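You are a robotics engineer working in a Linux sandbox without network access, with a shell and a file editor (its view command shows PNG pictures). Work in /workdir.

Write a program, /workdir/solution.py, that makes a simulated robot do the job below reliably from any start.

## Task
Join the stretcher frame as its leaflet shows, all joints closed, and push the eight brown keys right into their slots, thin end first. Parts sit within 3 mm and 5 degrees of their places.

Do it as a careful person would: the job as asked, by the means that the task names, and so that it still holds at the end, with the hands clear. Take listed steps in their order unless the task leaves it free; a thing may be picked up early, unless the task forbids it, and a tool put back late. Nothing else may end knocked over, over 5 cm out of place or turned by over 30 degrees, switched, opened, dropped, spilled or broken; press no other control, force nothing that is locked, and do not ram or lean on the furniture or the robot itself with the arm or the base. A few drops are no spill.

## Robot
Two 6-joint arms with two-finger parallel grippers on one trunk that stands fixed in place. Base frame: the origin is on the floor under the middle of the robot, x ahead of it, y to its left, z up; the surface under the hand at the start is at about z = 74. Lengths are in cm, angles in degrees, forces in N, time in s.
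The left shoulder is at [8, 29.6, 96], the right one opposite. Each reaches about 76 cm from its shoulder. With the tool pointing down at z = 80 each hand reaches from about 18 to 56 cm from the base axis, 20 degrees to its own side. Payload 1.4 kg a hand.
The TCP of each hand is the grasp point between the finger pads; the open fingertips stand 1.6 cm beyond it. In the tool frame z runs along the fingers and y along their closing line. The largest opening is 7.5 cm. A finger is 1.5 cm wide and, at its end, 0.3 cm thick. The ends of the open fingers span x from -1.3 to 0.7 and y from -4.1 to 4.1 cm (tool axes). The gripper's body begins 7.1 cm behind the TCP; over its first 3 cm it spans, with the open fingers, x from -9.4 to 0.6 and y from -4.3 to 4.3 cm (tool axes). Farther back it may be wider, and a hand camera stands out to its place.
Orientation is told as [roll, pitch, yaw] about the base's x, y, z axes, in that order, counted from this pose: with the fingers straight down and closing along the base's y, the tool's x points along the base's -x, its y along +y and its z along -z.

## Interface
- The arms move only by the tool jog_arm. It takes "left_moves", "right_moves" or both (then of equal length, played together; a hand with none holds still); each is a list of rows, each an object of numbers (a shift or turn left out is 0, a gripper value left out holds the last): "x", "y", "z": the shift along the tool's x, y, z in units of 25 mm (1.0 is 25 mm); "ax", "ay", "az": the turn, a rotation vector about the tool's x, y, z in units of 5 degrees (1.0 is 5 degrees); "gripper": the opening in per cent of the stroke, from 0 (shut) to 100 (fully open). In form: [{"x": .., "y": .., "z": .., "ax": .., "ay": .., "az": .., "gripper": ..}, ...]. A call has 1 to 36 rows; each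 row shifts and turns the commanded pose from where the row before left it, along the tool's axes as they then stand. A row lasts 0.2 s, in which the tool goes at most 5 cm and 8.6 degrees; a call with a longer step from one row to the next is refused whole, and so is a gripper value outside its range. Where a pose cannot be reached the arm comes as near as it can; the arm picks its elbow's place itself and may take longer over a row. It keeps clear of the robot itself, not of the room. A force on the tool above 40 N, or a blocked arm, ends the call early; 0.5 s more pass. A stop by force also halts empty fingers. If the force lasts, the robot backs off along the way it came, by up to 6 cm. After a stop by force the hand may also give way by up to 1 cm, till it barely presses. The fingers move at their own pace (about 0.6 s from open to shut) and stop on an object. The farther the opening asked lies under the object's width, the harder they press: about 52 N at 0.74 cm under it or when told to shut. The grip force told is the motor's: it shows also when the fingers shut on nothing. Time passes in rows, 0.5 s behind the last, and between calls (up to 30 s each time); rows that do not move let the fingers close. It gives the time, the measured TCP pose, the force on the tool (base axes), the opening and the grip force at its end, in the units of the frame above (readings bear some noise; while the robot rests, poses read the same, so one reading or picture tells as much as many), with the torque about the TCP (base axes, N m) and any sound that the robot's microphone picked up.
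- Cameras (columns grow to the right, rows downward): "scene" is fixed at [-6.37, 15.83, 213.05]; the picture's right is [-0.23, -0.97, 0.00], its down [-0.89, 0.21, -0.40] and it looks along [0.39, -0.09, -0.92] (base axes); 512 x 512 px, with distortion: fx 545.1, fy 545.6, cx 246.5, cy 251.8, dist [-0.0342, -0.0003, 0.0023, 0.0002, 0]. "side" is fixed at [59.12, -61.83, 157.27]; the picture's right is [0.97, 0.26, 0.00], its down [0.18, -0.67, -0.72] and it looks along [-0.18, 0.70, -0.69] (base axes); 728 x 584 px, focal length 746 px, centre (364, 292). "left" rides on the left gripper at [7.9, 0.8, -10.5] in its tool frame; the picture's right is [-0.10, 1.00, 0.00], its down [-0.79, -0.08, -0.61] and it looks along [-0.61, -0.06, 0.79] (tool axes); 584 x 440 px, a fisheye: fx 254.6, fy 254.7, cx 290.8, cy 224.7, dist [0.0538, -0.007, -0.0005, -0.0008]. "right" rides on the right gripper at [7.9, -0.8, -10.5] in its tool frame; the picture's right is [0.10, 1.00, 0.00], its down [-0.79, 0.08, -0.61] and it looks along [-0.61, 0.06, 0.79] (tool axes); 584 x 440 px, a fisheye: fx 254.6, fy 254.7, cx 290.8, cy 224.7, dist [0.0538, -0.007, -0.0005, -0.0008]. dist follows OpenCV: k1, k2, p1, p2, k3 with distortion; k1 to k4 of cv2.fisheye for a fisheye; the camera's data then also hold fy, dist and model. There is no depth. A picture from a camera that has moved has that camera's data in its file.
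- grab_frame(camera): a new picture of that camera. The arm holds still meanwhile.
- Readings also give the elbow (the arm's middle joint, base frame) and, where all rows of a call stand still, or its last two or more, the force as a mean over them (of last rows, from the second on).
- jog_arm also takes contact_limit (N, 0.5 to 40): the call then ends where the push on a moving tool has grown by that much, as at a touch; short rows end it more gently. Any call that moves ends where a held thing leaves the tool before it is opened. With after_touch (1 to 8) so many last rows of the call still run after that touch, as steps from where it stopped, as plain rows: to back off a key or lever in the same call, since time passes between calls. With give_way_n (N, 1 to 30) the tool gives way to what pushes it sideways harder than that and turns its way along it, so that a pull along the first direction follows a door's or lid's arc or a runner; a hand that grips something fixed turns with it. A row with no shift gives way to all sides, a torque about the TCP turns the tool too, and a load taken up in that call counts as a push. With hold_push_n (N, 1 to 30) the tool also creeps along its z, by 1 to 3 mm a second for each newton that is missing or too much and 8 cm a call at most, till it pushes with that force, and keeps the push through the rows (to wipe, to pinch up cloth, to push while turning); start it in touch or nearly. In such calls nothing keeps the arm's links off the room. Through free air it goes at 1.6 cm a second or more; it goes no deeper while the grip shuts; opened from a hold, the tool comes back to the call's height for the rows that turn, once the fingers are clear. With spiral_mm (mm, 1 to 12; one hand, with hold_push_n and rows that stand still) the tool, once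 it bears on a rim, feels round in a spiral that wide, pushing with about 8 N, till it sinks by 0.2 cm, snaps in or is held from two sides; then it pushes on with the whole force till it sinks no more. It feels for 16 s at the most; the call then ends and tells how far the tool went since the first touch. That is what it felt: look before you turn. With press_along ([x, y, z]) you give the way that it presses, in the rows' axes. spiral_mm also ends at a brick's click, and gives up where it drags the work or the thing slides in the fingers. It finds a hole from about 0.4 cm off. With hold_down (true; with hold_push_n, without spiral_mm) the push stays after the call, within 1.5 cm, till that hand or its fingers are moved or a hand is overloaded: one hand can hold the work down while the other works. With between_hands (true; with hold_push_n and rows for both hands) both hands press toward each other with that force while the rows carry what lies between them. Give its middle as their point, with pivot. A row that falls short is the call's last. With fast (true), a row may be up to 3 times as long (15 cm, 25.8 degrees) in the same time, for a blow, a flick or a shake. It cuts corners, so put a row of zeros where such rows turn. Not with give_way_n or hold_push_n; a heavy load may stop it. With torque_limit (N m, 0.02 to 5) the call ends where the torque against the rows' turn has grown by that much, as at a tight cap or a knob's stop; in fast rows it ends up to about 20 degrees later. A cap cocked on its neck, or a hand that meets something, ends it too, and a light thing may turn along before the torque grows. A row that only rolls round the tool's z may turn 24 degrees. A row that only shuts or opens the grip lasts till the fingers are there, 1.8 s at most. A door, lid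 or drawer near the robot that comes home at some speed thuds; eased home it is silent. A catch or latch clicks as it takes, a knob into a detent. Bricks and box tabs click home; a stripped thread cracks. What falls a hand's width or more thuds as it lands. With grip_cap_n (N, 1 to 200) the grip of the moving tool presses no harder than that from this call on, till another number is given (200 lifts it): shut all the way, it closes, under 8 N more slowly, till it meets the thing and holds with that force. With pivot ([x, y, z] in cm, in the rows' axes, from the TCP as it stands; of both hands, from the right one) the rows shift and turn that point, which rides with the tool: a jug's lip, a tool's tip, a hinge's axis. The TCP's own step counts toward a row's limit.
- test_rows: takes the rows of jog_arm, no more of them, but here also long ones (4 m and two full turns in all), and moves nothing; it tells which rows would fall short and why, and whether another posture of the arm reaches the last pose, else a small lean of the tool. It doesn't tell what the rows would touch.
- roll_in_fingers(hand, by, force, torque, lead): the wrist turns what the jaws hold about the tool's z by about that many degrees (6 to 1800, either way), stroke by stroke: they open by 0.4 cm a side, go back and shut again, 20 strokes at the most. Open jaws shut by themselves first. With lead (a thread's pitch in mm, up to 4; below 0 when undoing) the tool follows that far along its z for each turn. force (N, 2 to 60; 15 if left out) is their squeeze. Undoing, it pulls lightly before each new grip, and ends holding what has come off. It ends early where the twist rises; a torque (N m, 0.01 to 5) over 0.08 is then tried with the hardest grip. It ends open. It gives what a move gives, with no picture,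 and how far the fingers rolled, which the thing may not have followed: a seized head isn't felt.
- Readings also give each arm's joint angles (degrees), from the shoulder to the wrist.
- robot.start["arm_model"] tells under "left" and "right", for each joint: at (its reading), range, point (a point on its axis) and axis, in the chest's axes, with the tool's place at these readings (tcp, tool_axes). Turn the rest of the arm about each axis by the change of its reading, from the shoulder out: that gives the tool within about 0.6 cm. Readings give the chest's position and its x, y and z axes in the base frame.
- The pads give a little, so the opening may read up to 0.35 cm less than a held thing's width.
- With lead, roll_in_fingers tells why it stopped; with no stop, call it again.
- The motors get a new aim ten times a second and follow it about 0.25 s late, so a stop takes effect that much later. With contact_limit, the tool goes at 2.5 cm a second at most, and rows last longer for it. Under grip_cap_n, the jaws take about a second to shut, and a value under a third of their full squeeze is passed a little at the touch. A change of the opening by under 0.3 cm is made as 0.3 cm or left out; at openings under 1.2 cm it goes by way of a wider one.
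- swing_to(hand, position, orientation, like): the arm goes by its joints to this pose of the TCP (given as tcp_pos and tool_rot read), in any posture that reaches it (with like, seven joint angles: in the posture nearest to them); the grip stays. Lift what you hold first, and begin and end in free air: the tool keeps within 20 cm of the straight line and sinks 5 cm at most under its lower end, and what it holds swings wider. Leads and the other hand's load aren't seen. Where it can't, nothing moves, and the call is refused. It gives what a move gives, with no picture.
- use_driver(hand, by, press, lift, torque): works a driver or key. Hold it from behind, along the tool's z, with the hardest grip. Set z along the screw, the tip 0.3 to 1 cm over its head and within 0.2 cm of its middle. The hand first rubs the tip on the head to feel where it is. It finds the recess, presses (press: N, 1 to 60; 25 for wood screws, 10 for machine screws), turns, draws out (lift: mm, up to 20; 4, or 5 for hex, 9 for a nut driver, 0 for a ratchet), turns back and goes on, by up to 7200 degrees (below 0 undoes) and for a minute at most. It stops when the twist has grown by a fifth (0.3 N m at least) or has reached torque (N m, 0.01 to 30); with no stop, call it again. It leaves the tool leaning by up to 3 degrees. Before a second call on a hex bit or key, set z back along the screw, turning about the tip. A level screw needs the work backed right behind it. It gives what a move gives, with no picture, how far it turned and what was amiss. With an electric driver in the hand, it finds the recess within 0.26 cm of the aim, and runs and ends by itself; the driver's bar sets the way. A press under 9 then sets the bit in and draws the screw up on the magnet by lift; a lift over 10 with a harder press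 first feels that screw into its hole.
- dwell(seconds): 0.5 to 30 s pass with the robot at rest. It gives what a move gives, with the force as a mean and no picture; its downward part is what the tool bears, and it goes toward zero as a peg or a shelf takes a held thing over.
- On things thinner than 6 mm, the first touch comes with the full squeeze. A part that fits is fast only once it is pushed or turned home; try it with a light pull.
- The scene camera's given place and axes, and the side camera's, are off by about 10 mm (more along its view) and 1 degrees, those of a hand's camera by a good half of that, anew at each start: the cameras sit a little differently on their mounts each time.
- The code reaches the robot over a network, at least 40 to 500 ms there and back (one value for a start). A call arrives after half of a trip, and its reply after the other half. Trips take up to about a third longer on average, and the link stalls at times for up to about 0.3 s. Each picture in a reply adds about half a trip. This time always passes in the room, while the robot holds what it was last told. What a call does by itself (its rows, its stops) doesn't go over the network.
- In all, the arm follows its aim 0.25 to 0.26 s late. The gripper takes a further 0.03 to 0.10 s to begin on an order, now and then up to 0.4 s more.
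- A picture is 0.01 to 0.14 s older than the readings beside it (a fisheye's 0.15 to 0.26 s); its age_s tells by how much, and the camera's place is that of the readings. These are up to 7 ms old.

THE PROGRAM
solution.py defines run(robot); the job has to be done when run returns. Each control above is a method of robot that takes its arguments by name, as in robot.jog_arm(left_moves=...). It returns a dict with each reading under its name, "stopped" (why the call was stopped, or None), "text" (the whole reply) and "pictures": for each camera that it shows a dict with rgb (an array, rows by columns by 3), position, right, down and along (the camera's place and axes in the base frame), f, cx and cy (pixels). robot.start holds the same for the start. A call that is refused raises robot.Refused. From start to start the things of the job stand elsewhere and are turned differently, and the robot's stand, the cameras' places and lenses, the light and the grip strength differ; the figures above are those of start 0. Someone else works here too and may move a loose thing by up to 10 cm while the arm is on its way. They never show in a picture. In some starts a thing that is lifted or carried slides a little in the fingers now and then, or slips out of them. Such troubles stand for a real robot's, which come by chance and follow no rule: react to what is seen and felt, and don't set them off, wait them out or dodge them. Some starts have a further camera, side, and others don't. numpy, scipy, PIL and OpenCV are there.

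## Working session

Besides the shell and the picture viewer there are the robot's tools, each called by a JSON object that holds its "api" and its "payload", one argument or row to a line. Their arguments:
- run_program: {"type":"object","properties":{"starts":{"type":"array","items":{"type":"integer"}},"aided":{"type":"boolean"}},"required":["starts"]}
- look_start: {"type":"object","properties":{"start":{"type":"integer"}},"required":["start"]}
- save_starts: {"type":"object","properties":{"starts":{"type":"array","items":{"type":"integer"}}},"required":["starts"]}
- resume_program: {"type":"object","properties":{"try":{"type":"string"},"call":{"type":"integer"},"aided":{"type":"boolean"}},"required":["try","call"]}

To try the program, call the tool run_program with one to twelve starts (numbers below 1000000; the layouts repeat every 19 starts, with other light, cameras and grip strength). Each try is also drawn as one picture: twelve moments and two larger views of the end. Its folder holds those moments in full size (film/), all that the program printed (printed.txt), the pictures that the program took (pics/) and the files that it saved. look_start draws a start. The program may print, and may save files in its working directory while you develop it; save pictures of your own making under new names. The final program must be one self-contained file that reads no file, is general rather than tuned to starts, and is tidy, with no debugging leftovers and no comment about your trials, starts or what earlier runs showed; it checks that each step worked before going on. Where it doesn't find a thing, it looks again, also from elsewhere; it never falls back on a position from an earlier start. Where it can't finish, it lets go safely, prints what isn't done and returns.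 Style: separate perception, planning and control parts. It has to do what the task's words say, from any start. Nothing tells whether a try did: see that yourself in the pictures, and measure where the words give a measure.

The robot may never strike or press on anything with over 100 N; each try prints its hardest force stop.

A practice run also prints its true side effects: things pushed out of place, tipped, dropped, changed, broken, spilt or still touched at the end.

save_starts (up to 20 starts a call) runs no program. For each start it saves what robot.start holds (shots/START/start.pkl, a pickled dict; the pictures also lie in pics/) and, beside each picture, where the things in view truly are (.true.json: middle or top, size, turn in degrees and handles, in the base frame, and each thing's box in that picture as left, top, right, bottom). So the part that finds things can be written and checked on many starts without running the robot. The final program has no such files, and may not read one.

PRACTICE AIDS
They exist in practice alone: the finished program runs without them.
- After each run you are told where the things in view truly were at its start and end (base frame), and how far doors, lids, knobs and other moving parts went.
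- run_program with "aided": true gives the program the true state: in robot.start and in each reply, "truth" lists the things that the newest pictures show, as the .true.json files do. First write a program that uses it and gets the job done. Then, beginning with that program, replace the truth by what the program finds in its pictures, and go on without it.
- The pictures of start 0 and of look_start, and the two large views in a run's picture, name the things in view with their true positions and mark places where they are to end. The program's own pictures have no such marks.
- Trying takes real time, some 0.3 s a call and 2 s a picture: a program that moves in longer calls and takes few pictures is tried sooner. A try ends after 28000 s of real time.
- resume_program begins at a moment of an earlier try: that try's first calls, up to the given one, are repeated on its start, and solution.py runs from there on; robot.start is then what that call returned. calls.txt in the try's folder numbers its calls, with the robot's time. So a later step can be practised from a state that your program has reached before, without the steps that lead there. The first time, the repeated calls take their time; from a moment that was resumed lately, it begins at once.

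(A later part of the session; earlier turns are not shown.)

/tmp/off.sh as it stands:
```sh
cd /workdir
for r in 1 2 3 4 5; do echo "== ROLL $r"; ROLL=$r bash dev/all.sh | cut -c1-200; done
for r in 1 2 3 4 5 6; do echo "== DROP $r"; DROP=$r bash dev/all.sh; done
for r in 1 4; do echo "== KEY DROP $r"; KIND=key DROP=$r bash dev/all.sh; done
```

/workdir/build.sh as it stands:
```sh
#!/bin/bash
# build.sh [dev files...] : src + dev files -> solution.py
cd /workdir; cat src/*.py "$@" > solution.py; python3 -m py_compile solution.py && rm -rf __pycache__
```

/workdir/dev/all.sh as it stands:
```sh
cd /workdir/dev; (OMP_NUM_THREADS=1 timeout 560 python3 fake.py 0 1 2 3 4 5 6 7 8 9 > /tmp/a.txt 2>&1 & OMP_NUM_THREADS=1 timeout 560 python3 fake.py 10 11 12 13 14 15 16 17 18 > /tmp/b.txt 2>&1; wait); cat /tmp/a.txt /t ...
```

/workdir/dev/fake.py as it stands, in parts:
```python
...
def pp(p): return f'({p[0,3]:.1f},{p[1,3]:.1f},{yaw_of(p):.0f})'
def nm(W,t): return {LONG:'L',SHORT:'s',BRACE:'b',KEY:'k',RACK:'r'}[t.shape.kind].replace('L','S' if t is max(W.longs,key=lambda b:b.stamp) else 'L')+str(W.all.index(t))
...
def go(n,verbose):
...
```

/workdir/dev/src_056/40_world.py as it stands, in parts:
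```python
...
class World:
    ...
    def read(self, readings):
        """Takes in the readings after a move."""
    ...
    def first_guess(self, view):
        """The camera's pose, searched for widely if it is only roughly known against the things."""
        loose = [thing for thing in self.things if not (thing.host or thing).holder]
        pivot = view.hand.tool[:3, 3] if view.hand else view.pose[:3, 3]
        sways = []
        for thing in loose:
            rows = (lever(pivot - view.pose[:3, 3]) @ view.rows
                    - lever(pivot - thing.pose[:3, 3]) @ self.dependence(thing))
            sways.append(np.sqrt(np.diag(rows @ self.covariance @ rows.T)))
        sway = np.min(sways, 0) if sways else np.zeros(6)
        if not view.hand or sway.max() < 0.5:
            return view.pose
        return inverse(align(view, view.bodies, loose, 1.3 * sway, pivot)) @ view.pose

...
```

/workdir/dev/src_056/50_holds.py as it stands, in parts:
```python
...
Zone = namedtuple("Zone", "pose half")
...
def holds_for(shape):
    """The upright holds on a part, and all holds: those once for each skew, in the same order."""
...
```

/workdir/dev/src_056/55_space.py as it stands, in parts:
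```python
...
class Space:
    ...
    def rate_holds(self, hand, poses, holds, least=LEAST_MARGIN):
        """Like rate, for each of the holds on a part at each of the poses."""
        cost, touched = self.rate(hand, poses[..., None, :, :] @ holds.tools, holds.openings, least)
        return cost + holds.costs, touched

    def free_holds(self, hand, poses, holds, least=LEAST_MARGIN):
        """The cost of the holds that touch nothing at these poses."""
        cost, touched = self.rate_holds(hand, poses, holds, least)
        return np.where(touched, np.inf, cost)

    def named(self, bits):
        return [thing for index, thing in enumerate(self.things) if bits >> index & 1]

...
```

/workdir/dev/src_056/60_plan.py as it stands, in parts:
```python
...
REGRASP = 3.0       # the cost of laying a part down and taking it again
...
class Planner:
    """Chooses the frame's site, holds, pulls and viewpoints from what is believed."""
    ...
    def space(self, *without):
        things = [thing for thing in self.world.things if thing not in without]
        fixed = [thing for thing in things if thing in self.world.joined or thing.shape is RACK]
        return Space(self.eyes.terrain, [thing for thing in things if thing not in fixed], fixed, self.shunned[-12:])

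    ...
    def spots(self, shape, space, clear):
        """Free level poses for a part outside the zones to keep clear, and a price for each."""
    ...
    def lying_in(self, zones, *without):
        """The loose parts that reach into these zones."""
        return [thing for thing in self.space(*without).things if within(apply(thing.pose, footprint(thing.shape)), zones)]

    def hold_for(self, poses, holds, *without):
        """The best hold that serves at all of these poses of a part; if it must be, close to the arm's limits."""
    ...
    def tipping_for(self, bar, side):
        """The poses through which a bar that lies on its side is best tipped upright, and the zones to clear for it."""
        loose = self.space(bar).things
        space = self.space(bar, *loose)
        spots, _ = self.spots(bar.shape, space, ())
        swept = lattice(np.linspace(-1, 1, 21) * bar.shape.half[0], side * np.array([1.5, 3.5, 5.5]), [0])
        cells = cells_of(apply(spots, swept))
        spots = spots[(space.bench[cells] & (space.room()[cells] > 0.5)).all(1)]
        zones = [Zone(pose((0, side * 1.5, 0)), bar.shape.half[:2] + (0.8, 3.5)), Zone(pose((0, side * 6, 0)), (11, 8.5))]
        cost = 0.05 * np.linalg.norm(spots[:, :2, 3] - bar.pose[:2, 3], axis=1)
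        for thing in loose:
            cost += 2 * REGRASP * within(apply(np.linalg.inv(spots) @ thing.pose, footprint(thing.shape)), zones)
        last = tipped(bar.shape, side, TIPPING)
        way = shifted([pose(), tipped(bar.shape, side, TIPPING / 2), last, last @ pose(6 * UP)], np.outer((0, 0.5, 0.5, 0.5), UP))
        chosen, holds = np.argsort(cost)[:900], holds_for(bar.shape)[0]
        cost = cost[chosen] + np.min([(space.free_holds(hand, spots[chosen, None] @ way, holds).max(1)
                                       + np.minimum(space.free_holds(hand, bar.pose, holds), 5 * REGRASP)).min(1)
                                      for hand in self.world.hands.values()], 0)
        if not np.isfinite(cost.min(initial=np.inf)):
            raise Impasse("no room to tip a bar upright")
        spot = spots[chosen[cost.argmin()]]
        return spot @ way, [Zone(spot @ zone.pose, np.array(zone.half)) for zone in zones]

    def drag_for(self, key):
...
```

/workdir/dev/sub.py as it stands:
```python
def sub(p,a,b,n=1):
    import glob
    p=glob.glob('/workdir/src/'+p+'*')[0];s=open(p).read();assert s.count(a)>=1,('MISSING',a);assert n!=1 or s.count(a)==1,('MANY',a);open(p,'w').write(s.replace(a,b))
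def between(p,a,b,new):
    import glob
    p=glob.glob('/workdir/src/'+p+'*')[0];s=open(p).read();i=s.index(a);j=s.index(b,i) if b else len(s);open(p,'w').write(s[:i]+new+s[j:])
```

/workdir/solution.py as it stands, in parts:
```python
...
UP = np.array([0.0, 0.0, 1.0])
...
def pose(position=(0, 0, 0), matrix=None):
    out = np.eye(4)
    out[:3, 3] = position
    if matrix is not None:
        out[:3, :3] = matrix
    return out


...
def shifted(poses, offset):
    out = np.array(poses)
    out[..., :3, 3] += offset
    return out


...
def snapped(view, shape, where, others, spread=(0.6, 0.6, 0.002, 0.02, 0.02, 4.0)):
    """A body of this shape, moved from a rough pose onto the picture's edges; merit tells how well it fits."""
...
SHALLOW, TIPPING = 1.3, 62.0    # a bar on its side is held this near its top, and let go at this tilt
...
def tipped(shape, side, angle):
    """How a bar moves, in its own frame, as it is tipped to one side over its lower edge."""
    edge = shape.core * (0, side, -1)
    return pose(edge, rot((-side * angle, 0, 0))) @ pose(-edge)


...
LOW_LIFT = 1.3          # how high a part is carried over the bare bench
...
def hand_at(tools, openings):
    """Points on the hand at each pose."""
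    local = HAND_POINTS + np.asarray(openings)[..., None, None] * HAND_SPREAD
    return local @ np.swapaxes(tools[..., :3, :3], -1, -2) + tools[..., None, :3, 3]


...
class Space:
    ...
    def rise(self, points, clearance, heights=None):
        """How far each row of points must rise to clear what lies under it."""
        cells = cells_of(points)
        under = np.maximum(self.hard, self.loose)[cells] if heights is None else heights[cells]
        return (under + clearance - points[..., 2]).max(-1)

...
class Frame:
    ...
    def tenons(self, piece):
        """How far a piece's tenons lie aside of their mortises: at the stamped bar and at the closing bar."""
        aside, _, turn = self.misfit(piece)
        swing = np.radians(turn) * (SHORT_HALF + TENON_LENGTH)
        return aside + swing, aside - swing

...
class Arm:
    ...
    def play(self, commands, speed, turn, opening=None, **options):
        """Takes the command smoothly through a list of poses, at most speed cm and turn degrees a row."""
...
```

```bash
cd /workdir; pgrep -f off.sh; grep -c . /tmp/off.out; grep -E '^==|SETBACK|Stopped: [^[]|Error|LIMIT' /tmp/off.out | cut -c1-200 | head -60
```

```text
29556
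421
== ROLL 1
  SETBACK no hand reaches the place for a part [] bring
  SETBACK no hand reaches the place for a part ['SETBACK no hand reaches the place for a part'] bring
  SETBACK no hand reaches the place for a part ['SETBACK no hand reaches the place for a part', 'SETBACK no hand reaches the place for a part'] bring
Stopped: no hand reaches the place for a part
   LIMIT left [22.97 61.02 37.09 88.4  88.49 18.44] [45.18 11.43 87.9 ]
   LIMIT left [22.09 61.39 36.3  88.83 88.45 23.43] [45.51 11.62 87.94]
   LIMIT left [21.23 61.56 35.98 89.   88.41 28.44] [45.83 11.81 87.93]
   LIMIT left [20.39 61.55 36.   88.99 88.38 33.47] [46.15 12.01 87.91]
   LIMIT left [19.59 61.38 36.33 88.83 88.34 38.53] [46.48 12.2  87.89]
   LIMIT left [18.81 61.06 36.96 88.53 88.3  43.62] [46.8  12.4  87.87]
   LIMIT left [18.07 60.62 37.83 88.1  88.26 48.75] [47.13 12.59 87.84]
== ROLL 2
  SETBACK no hand reaches the place for a part [] bring
  SETBACK no hand reaches the place for a part ['SETBACK no hand reaches the place for a part'] bring
Stopped: ['SETBACK no hand reaches the place for a part', 'SETBACK no hand reaches the place for a part', 'l:s3(47.8,47.5,-122) at-0 p0 sk0', '>(27.8,-8.9,90)', 'l:S2(62.
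== ROLL 3
  SETBACK no hand reaches the place for a part [] bring
  SETBACK no hand reaches the place for a part ['SETBACK no hand reaches the place for a part'] bring
  SETBACK no hand reaches the place for a part ['SETBACK no hand reaches the place for a part', 'SETBACK no hand reaches the place for a part'] bring
Stopped: ['SETBACK no hand reaches the place for a part', 'SETBACK no hand reaches the place for a part', 'SETBACK no hand reaches the place for a part', 'l:PULL b3(63.9,
  SETBACK no hand reaches the place for a part [] bring
  SETBACK no hand reaches the place for a part ['SETBACK no hand reaches the place for a part'] bring
  SETBACK no hand reaches the place for a part ['SETBACK no hand reaches the place for a part', 'SETBACK no hand reaches the place for a part'] bring
Stopped: ['SETBACK no hand reaches the place for a part', 'SETBACK no hand reaches the place for a part', 'SETBACK no hand reaches the place for a part', 'l:s3(41.7,32.0,
== ROLL 4
  SETBACK no hand reaches the place for a part [] bring
  SETBACK no hand reaches the place for a part ['SETBACK no hand reaches the place for a part'] bring
Stopped: ['SETBACK no hand reaches the place for a part', 'SETBACK no hand reaches the place for a part', 'l:s4(38.9,44.5,-14) at-1 p12 sk0', 'TIP (50.1,47.1,124)']
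== ROLL 5
== DROP 1
  DROPPED s4 (41.6,46.5,-10)  SETBACK no hand reaches the place for a part ['l:s4(38.9,44.5,-14) at0 p0 sk0', 'SETBACK dropped'] bring
  SETBACK no hand reaches the place for a part ['SETBACK dropped', 'SETBACK no hand reaches the place for a part'] bring
  DROPPED s3 (41.7,32.0,180)  SETBACK no hand reaches the place for a part ['l:s3(41.7,32.0,180) at-0 p0 sk0', 'SETBACK dropped'] bring
  SETBACK no hand reaches the place for a part ['SETBACK dropped', 'SETBACK no hand reaches the place for a part'] bring
  SETBACK no hand reaches the place for a part ['SETBACK no hand reaches the place for a part', 'SETBACK no hand reaches the place for a part'] bring
== DROP 2
== DROP 3
== DROP 4
  DROPPED S2 (58.7,-3.9,83)  SETBACK no hand reaches the place for a part ['r:S2(65.1,-3.6,68) at-4 p35 sk-15', 'SETBACK dropped'] bring
  SETBACK no hand reaches the place for a part ['SETBACK dropped', 'SETBACK no hand reaches the place for a part'] bring
== DROP 5
  DROPPED s3 (42.7,48.4,12)  SETBACK no hand reaches the place for a part ['l:s3(42.7,48.4,12) at0 p0 sk0', 'SETBACK dropped'] bring
  SETBACK no hand reaches the place for a part ['SETBACK dropped', 'SETBACK no hand reaches the place for a part'] bring
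  SETBACK no hand reaches the place for a part ['SETBACK no hand reaches the place for a part', 'SETBACK no hand reaches the place for a part'] bring
== DROP 6
```

```bash
cd /workdir; grep -B1 -A4 "no hand reaches the place for a part \[\]" /tmp/off.out | grep -E '^[0-9]+ |^==' | head -20; grep -A3 "^Stopped: no hand" /tmp/off.out | cut -c1-150; awk '/^== /{print} /^Not done/{n++} /^Stopped: [^[]/{print}' /tmp/off.out | tail -12; sed -n '/== DROP 1/,$p' /tmp/off.out | grep -E "Not done|Stopped|Trace" | head
```

```text
7 takes 3 pulls 0 tips 1
== ROLL 2
0 takes 2 pulls 0 tips 1
7 takes 1 pulls 0 tips 1
16 takes 1 pulls 0 tips 1
5 takes 1 pulls 0 tips 1
6 takes 1 pulls 0 tips 1
Stopped: no hand reaches the place for a part
Not done: the frame is not joined, and the keys are not in.
8 takes 0 pulls 0 tips 0
Stopped: ['l:S1(63.7,7.6,-89) at-4 p24 sk21', '>(47.4,-4.7,-0)', 'l:L2(30.9,18.1,-87) at0 p0 sk0', '>(27.8,29.1,90)', 'r:S1(47.4,-4.7,0) at-4 p12 sk0'
== ROLL 1
Stopped: no hand reaches the place for a part
== ROLL 2
== ROLL 3
== ROLL 4
== ROLL 5
== DROP 1
== DROP 2
== DROP 3
== DROP 4
== DROP 5
== DROP 6
```

```bash
cd /workdir/dev; cat > /tmp/d5.py <<'EOF'
import sys,os;sys.path.insert(0,'/workdir/dev')
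os.environ['ROLL']=sys.argv[1]
import fake,lib
from lib import *
ot=Planner.tipping_for
def tf(s,bar,side):
    way,zones=ot(s,bar,side)
    sp=s.space(bar);holds=holds_for(bar.shape)[0]
    print('tip at',fake.pp(way[0]),'side',side,'in zones',[fake.nm(s.world,t) for t in s.lying_in(zones,bar)])
    sp0=s.space(bar,*sp.things)
    for n,h in s.world.hands.items():
        c,t=sp.rate_holds(h,way,holds);c0=sp0.free_holds(h,way,holds).max(0)
        k=np.where(np.isfinite(c0))[0]
        print('  ',n,[(round(c0[i],1),[fake.nm(s.world,x)+fake.pp(x.pose) for x in sp.named(np.bitwise_or.reduce(t[:,i]))]) for i in k[:4]])
    return way,zones
Planner.tipping_for=tf
fake.go(int(sys.argv[2])+19,True)
EOF
python3 /tmp/d5.py 1 8 2>&1 | cut -c1-250 | head -24;python3 /tmp/d5.py 2 0 2>&1 | cut -c1-250 | head -12; python3 /tmp/d5.py 3 7 2>&1 | cut -c1-250 | head -12
```

```text
tip at (57.5,-14.4,-30) side 1 in zones []
   left [(np.float64(2.8), ['s4(48.2,10.4,-59)'])]
   right []
  SETBACK no hand reaches the place for a part [] bring
tip at (57.5,-14.4,-30) side 1 in zones []
   left [(np.float64(2.8), ['s4(48.2,10.4,-59)'])]
   right []
  SETBACK no hand reaches the place for a part ['SETBACK no hand reaches the place for a part'] bring
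tip at (57.5,-14.8,-30) side 1 in zones []
   left [(np.float64(3.0), ['s4(48.2,10.4,-59)'])]
   right []
  SETBACK no hand reaches the place for a part ['SETBACK no hand reaches the place for a part', 'SETBACK no hand reaches the place for a part'] bring
tip at (57.5,-13.5,-30) side 1 in zones []
   left [(np.float64(3.4), ['s4(48.2,10.4,-59)']), (np.float64(2.6), ['s4(48.2,10.4,-59)'])]
   right []
  SETBACK no hand reaches the place for a part ['SETBACK no hand reaches the place for a part', 'SETBACK no hand reaches the place for a part'] bring
tip at (57.5,-13.7,-30) side 1 in zones []
   left [(np.float64(3.7), ['s4(48.2,10.4,-59)']), (np.float64(2.7), ['s4(48.2,10.4,-59)'])]
   right []
  SETBACK no hand reaches the place for a part ['SETBACK no hand reaches the place for a part', 'SETBACK no hand reaches the place for a part'] bring
tip at (57.5,-14.5,-30) side 1 in zones []
   left [(np.float64(2.9), ['s4(48.2,10.4,-59)'])]
   right []
  SETBACK no hand reaches the place for a part ['SETBACK no hand reaches the place for a part', 'SETBACK no hand reaches the place for a part'] bring
tip at (55.9,41.3,-150) side 1 in zones []
   left [(np.float64(4.3), ['b4(44.3,23.5,174)'])]
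   right []
  SETBACK no hand reaches the place for a part [] bring
tip at (55.9,41.3,-150) side 1 in zones []
   left [(np.float64(4.3), ['b4(44.3,23.5,174)'])]
   right []
  SETBACK no hand reaches the place for a part ['SETBACK no hand reaches the place for a part'] bring
tip at (53.0,43.2,120) side 1 in zones ['s3']
   left [(np.float64(0.0), ['s3(47.8,47.5,-122)']), (np.float64(0.2), ['s3(47.8,47.5,-122)']), (np.float64(0.4), ['s3(47.8,47.5,-122)']), (np.float64(1.4), [])]
   right []
   l:s3(47.8,47.5,-122) at-0 p0 sk0
tip at (51.0,15.7,-120) side -1 in zones []
   left [(np.float64(0.0), []), (np.float64(0.2), ['L2(31.4,14.8,-87)']), (np.float64(0.2), []), (np.float64(1.2), [])]
   right [(np.float64(2.2), ['L2(31.4,14.8,-87)']), (np.float64(2.9), ['L2(31.4,14.8,-87)']), (np.float64(2.4), ['L2(31.4,14.8,-87)']), (np.float64(2.6), [])]
   l:s3(52.6,12.5,-115) at0 p0 sk0
   TIP (51.0,15.7,-120)
Stopped: ['l:s3(52.6,12.5,-115) at0 p0 sk0', 'TIP (51.0,15.7,-120)']
Not done: the frame is not joined, and the keys are not in.
7 site (51.0,28.0,90) calls 14 looks 5 rows 179 10s takes 1 pulls 0 tips 1
```

```bash
cd /workdir; pkill -f off.sh; pkill -f fake.py; cat > /tmp/e.py <<'EOF'
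exec(open('/workdir/dev/sub.py').read())
sub('60','''        loose = self.space(bar).things
        space = self.space(bar, *loose)
''','''        crowded = self.space(bar)
        space = self.space(bar, *crowded.things)
''')
sub('60','''        for thing in loose:
            cost += 2 * REGRASP''','''        for thing in crowded.things:
            cost += 2 * REGRASP''')
sub('60','''(space.free_holds(hand, spots[chosen, None] @ way, holds).max(1)''','''(crowded.rate_holds(hand, spots[chosen, None] @ way, holds)[0].max(1)''')
sub('60','''        return spot @ way, [Zone(spot @ zone.pose, np.array(zone.half)) for zone in zones]
''','''        touched = [Zone(thing.pose, thing.shape.half[:2] + 4) for thing in self.hold_for(spot @ way, holds, bar).blockers]
        return spot @ way, [Zone(spot @ zone.pose, np.array(zone.half)) for zone in zones] + touched
''')
EOF
python3 /tmp/e.py; cat > /tmp/off.sh <<'EOF'
cd /workdir
for r in 1 2 3 4 5; do echo "== ROLL $r"; ROLL=$r bash dev/all.sh | cut -c1-200; done
EOF
timeout 570 bash /tmp/off.sh > /tmp/off.out 2>&1;  grep -E '^==|SETBACK|Stopped: [^[]|Error|LIMIT' /tmp/off.out | cut -c1-200 | head -30; grep -oE 'takes [0-9]+' /tmp/off.out | sort | uniq -c
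```

```text
== ROLL 1
== ROLL 2
== ROLL 3
== ROLL 4
== ROLL 5
     39 takes 1
     25 takes 2
      9 takes 3
      2 takes 4
      1 takes 6
```

```bash
cd /workdir; ./build.sh; wc -l solution.py; head -45 solution.py; python3 -m pyflakes solution.py 2>&1 | head; python3 - <<'EOF'
import ast,re,collections
s=open('solution.py').read();t=ast.parse(s)
names=collections.Counter(re.findall(r'[A-Za-z_][A-Za-z_0-9]*',s))
for n in ast.walk(t):
    if isinstance(n,(ast.FunctionDef,ast.ClassDef)) and names[n.name]<2 and not n.name.startswith('__'): print('unused def',n.name)
    if isinstance(n,ast.FunctionDef):
        st=collections.Counter(x.id for x in ast.walk(n) if isinstance(x,ast.Name) and isinstance(x.ctx,ast.Load))
        for x in ast.walk(n):
            if isinstance(x,ast.Name) and isinstance(x.ctx,ast.Store) and not st[x.id] and x.id!='_': print('unused local',n.name,x.id)
            if isinstance(x,ast.arg) and not st[x.arg] and x.arg not in('self','_'): print('unused arg',n.name,x.arg)
    if isinstance(n,ast.Attribute) and isinstance(n.ctx,ast.Store) and names[n.attr]<2: print('unused attr',n.attr)
for n in t.body:
    if isinstance(n,ast.Assign):
        for x in ast.walk(n):
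            if isinstance(x,ast.Name) and isinstance(x.ctx,ast.Store) and names[x.id]<2: print('unused const',x.id)
    if isinstance(n,(ast.Import,ast.ImportFrom)):
        for a in n.names:
            if names[a.asname or a.name]<2: print('unused import',a.name)
print('longest line',max(map(len,s.splitlines())),sum(len(l)>125 for l in s.splitlines()))
EOF
grep -nE 'print\(|open\(|truth|pickle|time\.|debug|TODO' solution.py; grep -nE '(#|""").*\b(starts?|trials?|runs?|tries|earlier|practice)\b' solution.py | cut -c1-170
```

```text
3381 solution.py
"""Join a stretcher frame and key its corners with two arms.

Lengths are in cm, angles in degrees, forces in N. Poses are 4 x 4 matrices in the base frame.
The file has five parts: geometry, perception, planning, control and the job itself.
"""
import contextlib
import functools
import itertools
from collections import Counter, defaultdict, namedtuple

import cv2
import numpy as np
from scipy.ndimage import maximum_filter1d
from scipy.spatial.transform import Rotation

HANDS = ("left", "right")


class Setback(Exception):
    """A step did not go as meant; the job looks again and plans anew."""


class Impasse(Setback):
    """There is no plan for the next step, as things are believed to lie."""


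class GiveUp(Exception):
    """The job can't be finished."""


# ======================================================================================
# Geometry
# ======================================================================================

TABLE_Z = 74.0
UP = np.array([0.0, 0.0, 1.0])
TOOL_DOWN = np.diag([-1.0, 1.0, -1.0])


def rot(vector):
    """Rotation matrix of a rotation vector in degrees."""
    return cv2.Rodrigues(np.radians(np.asarray(vector, float)))[0]


def rot_vector(matrix):
python3.13: No module named pyflakes
unused local hand_outline inner
unused local straighten near
longest line 137 6
1688:def footprint(shape):
1857:        sway = 0.12 * np.abs(footprint(shape)[:, 0])
1872:                load = apply(poses, footprint(shape))
2021:            cells = cells_of(apply(beyond @ pose((0, -0.5, 0)), footprint(LONG)))
2051:        points = apply(spots, footprint(shape))
2064:        return [thing for thing in self.space(*without).things if within(apply(thing.pose, footprint(thing.shape)), zones)]
2106:            cost += 2 * REGRASP * within(apply(np.linalg.inv(spots) @ thing.pose, footprint(thing.shape)), zones)
2124:        room = space.room()[cells_of(apply(ways, footprint(KEY)))]
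2161:                cells = cells_of(apply(np.array(poses), footprint(bar.shape)))
2598:        return min(self.planner.space(thing).rise(apply(thing.pose, footprint(thing.shape)), 0.0), 0.0)
3060:            print("Stopped:", reason)
3080:            self.skills.view(apply(bar.pose, footprint(bar.shape) * (1, 1, -1)))
3134:                self.skills.view(apply(thing.pose, footprint(thing.shape) * (1, 1, -1)))
3158:                view = self.skills.view(apply(bar.pose, footprint(bar.shape) * (0.7, 1, -1)))
3371:            print("Not done: the frame is not joined, and the keys are not in.")
3375:            print("Not done: a joint is not closed.")
3377:            print(f"Not done: {missing} of the keys are not right in.")
181:        """The joint angles for poses. Beyond the arm's reach the elbow's angle runs on into the negative."""
286:    """x runs along the bar, y out of the face with the mortises, z up."""
295:    """x runs along the bar, y out of the face with the key slots, z up."""
314:    """x runs along the rails; the origin lies on the bench."""
1285:        """Where the joined bars fit badly, tries whether they have been pushed as a whole; tells whether they have."""
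2723:        """Gets the tenons into the mortises; where one misses, it draws the bar in the hand back and tries anew."""
```

```bash
cd /workdir; grep -n "def straighten" -A22 src/75_skills.py; awk 'length>125{print FILENAME":"FNR": "$0}' src/*.py; grep -n '^# [A-Z]' solution.py
```

```text
390:    def straighten(self, arm, frame):
391-        """Swings a piece that is home about its joint till it stands square."""
392-        piece = arm.load
393-        for _ in range(3):
394-            near, far = frame.tenons(piece)
395-            if abs(far) < 0.07:
396-                break
397-            joint = frame.place_of(piece, 0)[:3, 3] - (SHORT_HALF + 1) * frame.stamped.pose[:3, 1]
398-            swing = pose(joint) @ flat(0, 0, 0, np.degrees(far / (2 * SHORT_HALF + 3.2))) @ pose(-joint)
399-            arm.nudge(self.step_to(arm, swing @ level(piece.pose, BAR_Z)), 0.3)
400-            self.settle(arm)
401-
402-    def aim(self, arm, slot, offset):
403-        """Brings the tip of the key in the hand to just before its slot; gives the step that is still to be made.
404-
405-        The joints stick, so the height that counts is the mean of those after a swing up and a swing down.
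406-        """
407-        key = arm.load
408-
409-        def miss():
410-            return apply(slot.key_at(-0.3), (KEY_HALF, *offset)) - apply(key.pose, (KEY_HALF, 0, 0))
411-
412-        step = miss()
src/35_search.py:95:     bodies = [snapped(view, body.shape, body.pose @ pose((step, 0, 0)), others) for step in (1.3, -1.3, 2.7, -2.7, 4.2, -4.2)]
src/55_space.py:19:     for (k, z), side in itertools.product(enumerate((1.6, 1.3, 0.9, 0.5, 0.1, -0.5, -1.1, -1.8, -2.5, -3.2, -3.8, -4.5, -5.2)), (1, -1)):
src/55_space.py:50:         tools = shifted(tools, 0.4 * inward * ((joints[..., 2:3] < 39) | (joints[..., 3:4] > hand.kinematics.range[3, 1] - 2)))
src/55_space.py:165:                 lifts = np.maximum(self.rise(load, LOW_LIFT + over * clearance), self.rise(hand_at(poses @ to_tool, opening), 0.9))
src/60_plan.py:224:         way = shifted([pose(), tipped(bar.shape, side, TIPPING / 2), last, last @ pose(6 * UP)], np.outer((0, 0.5, 0.5, 0.5), UP))
src/70_arm.py:122:         self.play([shifted(self.command, step * k / len(swings) + swing * UP) for k, swing in enumerate(swings, 1)], 0.17, 3.0)
32:# Geometry
209:# Perception: shapes of the parts
224:# Sections of a finger: tool z, from x, to x, inner and outer face counted from the pad.
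353:# Perception: fitting shapes to the edges in a picture
356:# How bright and how red each material looks, on a rough scale.
653:# Perception: finding parts anywhere in a picture, and telling them apart
804:# Perception: one Kalman filter over the arms' errors, the fixed camera and the parts
1202:# Perception: the bench's free area, and keeping every part in sight
1490:# Planning: the frame's layout and the ways to take hold of its parts
1509:# Homes in the stamped bar's frame; the slots of the short bars face inward.
1711:# Planning: room for the hand, and paths through it
1886:# Planning: where to build, how to get each part there, and where to look from
2329:# Control: one arm
2467:# Control: looking, taking, laying down, sliding and keying
3022:# The job
```

```bash
cd /workdir; cat > /tmp/e.py <<'EOF'
exec(open('/workdir/dev/sub.py').read())
sub('75','''            near, far = frame.tenons(piece)
            if abs(far) < 0.07''','''            _, far = frame.tenons(piece)
            if abs(far) < 0.07''')
sub('35','''    bodies = [snapped(view, body.shape, body.pose @ pose((step, 0, 0)), others) for step in (1.3, -1.3, 2.7, -2.7, 4.2, -4.2)]
''','''    steps = (1.3, -1.3, 2.7, -2.7, 4.2, -4.2)
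    bodies = [snapped(view, body.shape, body.pose @ pose((step, 0, 0)), others) for step in steps]
''')
sub('55','''    for (k, z), side in itertools.product(enumerate((1.6, 1.3, 0.9, 0.5, 0.1, -0.5, -1.1, -1.8, -2.5, -3.2, -3.8, -4.5, -5.2)), (1, -1)):
        x0, x1, inner, outer =''','''    levels = (1.6, 1.3, 0.9, 0.5, 0.1, -0.5, -1.1, -1.8, -2.5, -3.2, -3.8, -4.5, -5.2)
    for (k, z), side in itertools.product(enumerate(levels), (1, -1)):
        x0, x1, _, outer =''')
sub('55','''        tools = shifted(tools, 0.4 * inward * ((joints[..., 2:3] < 39) | (joints[..., 3:4] > hand.kinematics.range[3, 1] - 2)))
''','''        strained = (joints[..., 2:3] < 39) | (joints[..., 3:4] > hand.kinematics.range[3, 1] - 2)
        tools = shifted(tools, 0.4 * inward * strained)
''')
sub('55','''                lifts = np.maximum(self.rise(load, LOW_LIFT + over * clearance), self.rise(hand_at(poses @ to_tool, opening), 0.9))
                lifts = maximum_filter1d(lifts, 7)
''','''                lifts = self.rise(hand_at(poses @ to_tool, opening), 0.9)
                lifts = maximum_filter1d(np.maximum(lifts, self.rise(load, LOW_LIFT + over * clearance)), 7)
''')
sub('60','''        way = shifted([pose(), tipped(bar.shape, side, TIPPING / 2), last, last @ pose(6 * UP)], np.outer((0, 0.5, 0.5, 0.5), UP))
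''','''        way = [pose(), tipped(bar.shape, side, TIPPING / 2), last, last @ pose(6 * UP)]
        way = shifted(way, np.outer((0, 0.5, 0.5, 0.5), UP))
''')
sub('70','''        self.play([shifted(self.command, step * k / len(swings) + swing * UP) for k, swing in enumerate(swings, 1)], 0.17, 3.0)
''','''        poses = [shifted(self.command, step * k / len(swings) + swing * UP) for k, swing in enumerate(swings, 1)]
        self.play(poses, 0.17, 3.0)
''')
EOF
python3 /tmp/e.py; ./build.sh; python3 -c "import solution" && echo ok; (cd dev; timeout 200 python3 fake.py 0 1; DROP=2 timeout 200 python3 fake.py 3 4); cp solution.py dev/solution_057.py; rm -rf dev/src_057; cp -r src dev/src_057
```

```text
ok
0 site (50.2,26.0,90) calls 457 looks 226 rows 4042 42s takes 28 pulls 0 tips 0
1 site (56.2,34.0,90) calls 461 looks 224 rows 4084 42s takes 28 pulls 1 tips 0
  DROPPED s3 (39.7,22.2,-5)
3 site (45.0,16.0,90) calls 414 looks 200 rows 3612 43s takes 24 pulls 0 tips 1
  DROPPED b5 (45.4,22.2,45)
4 site (51.8,22.0,90) calls 461 looks 226 rows 4024 35s takes 28 pulls 0 tips 1
```

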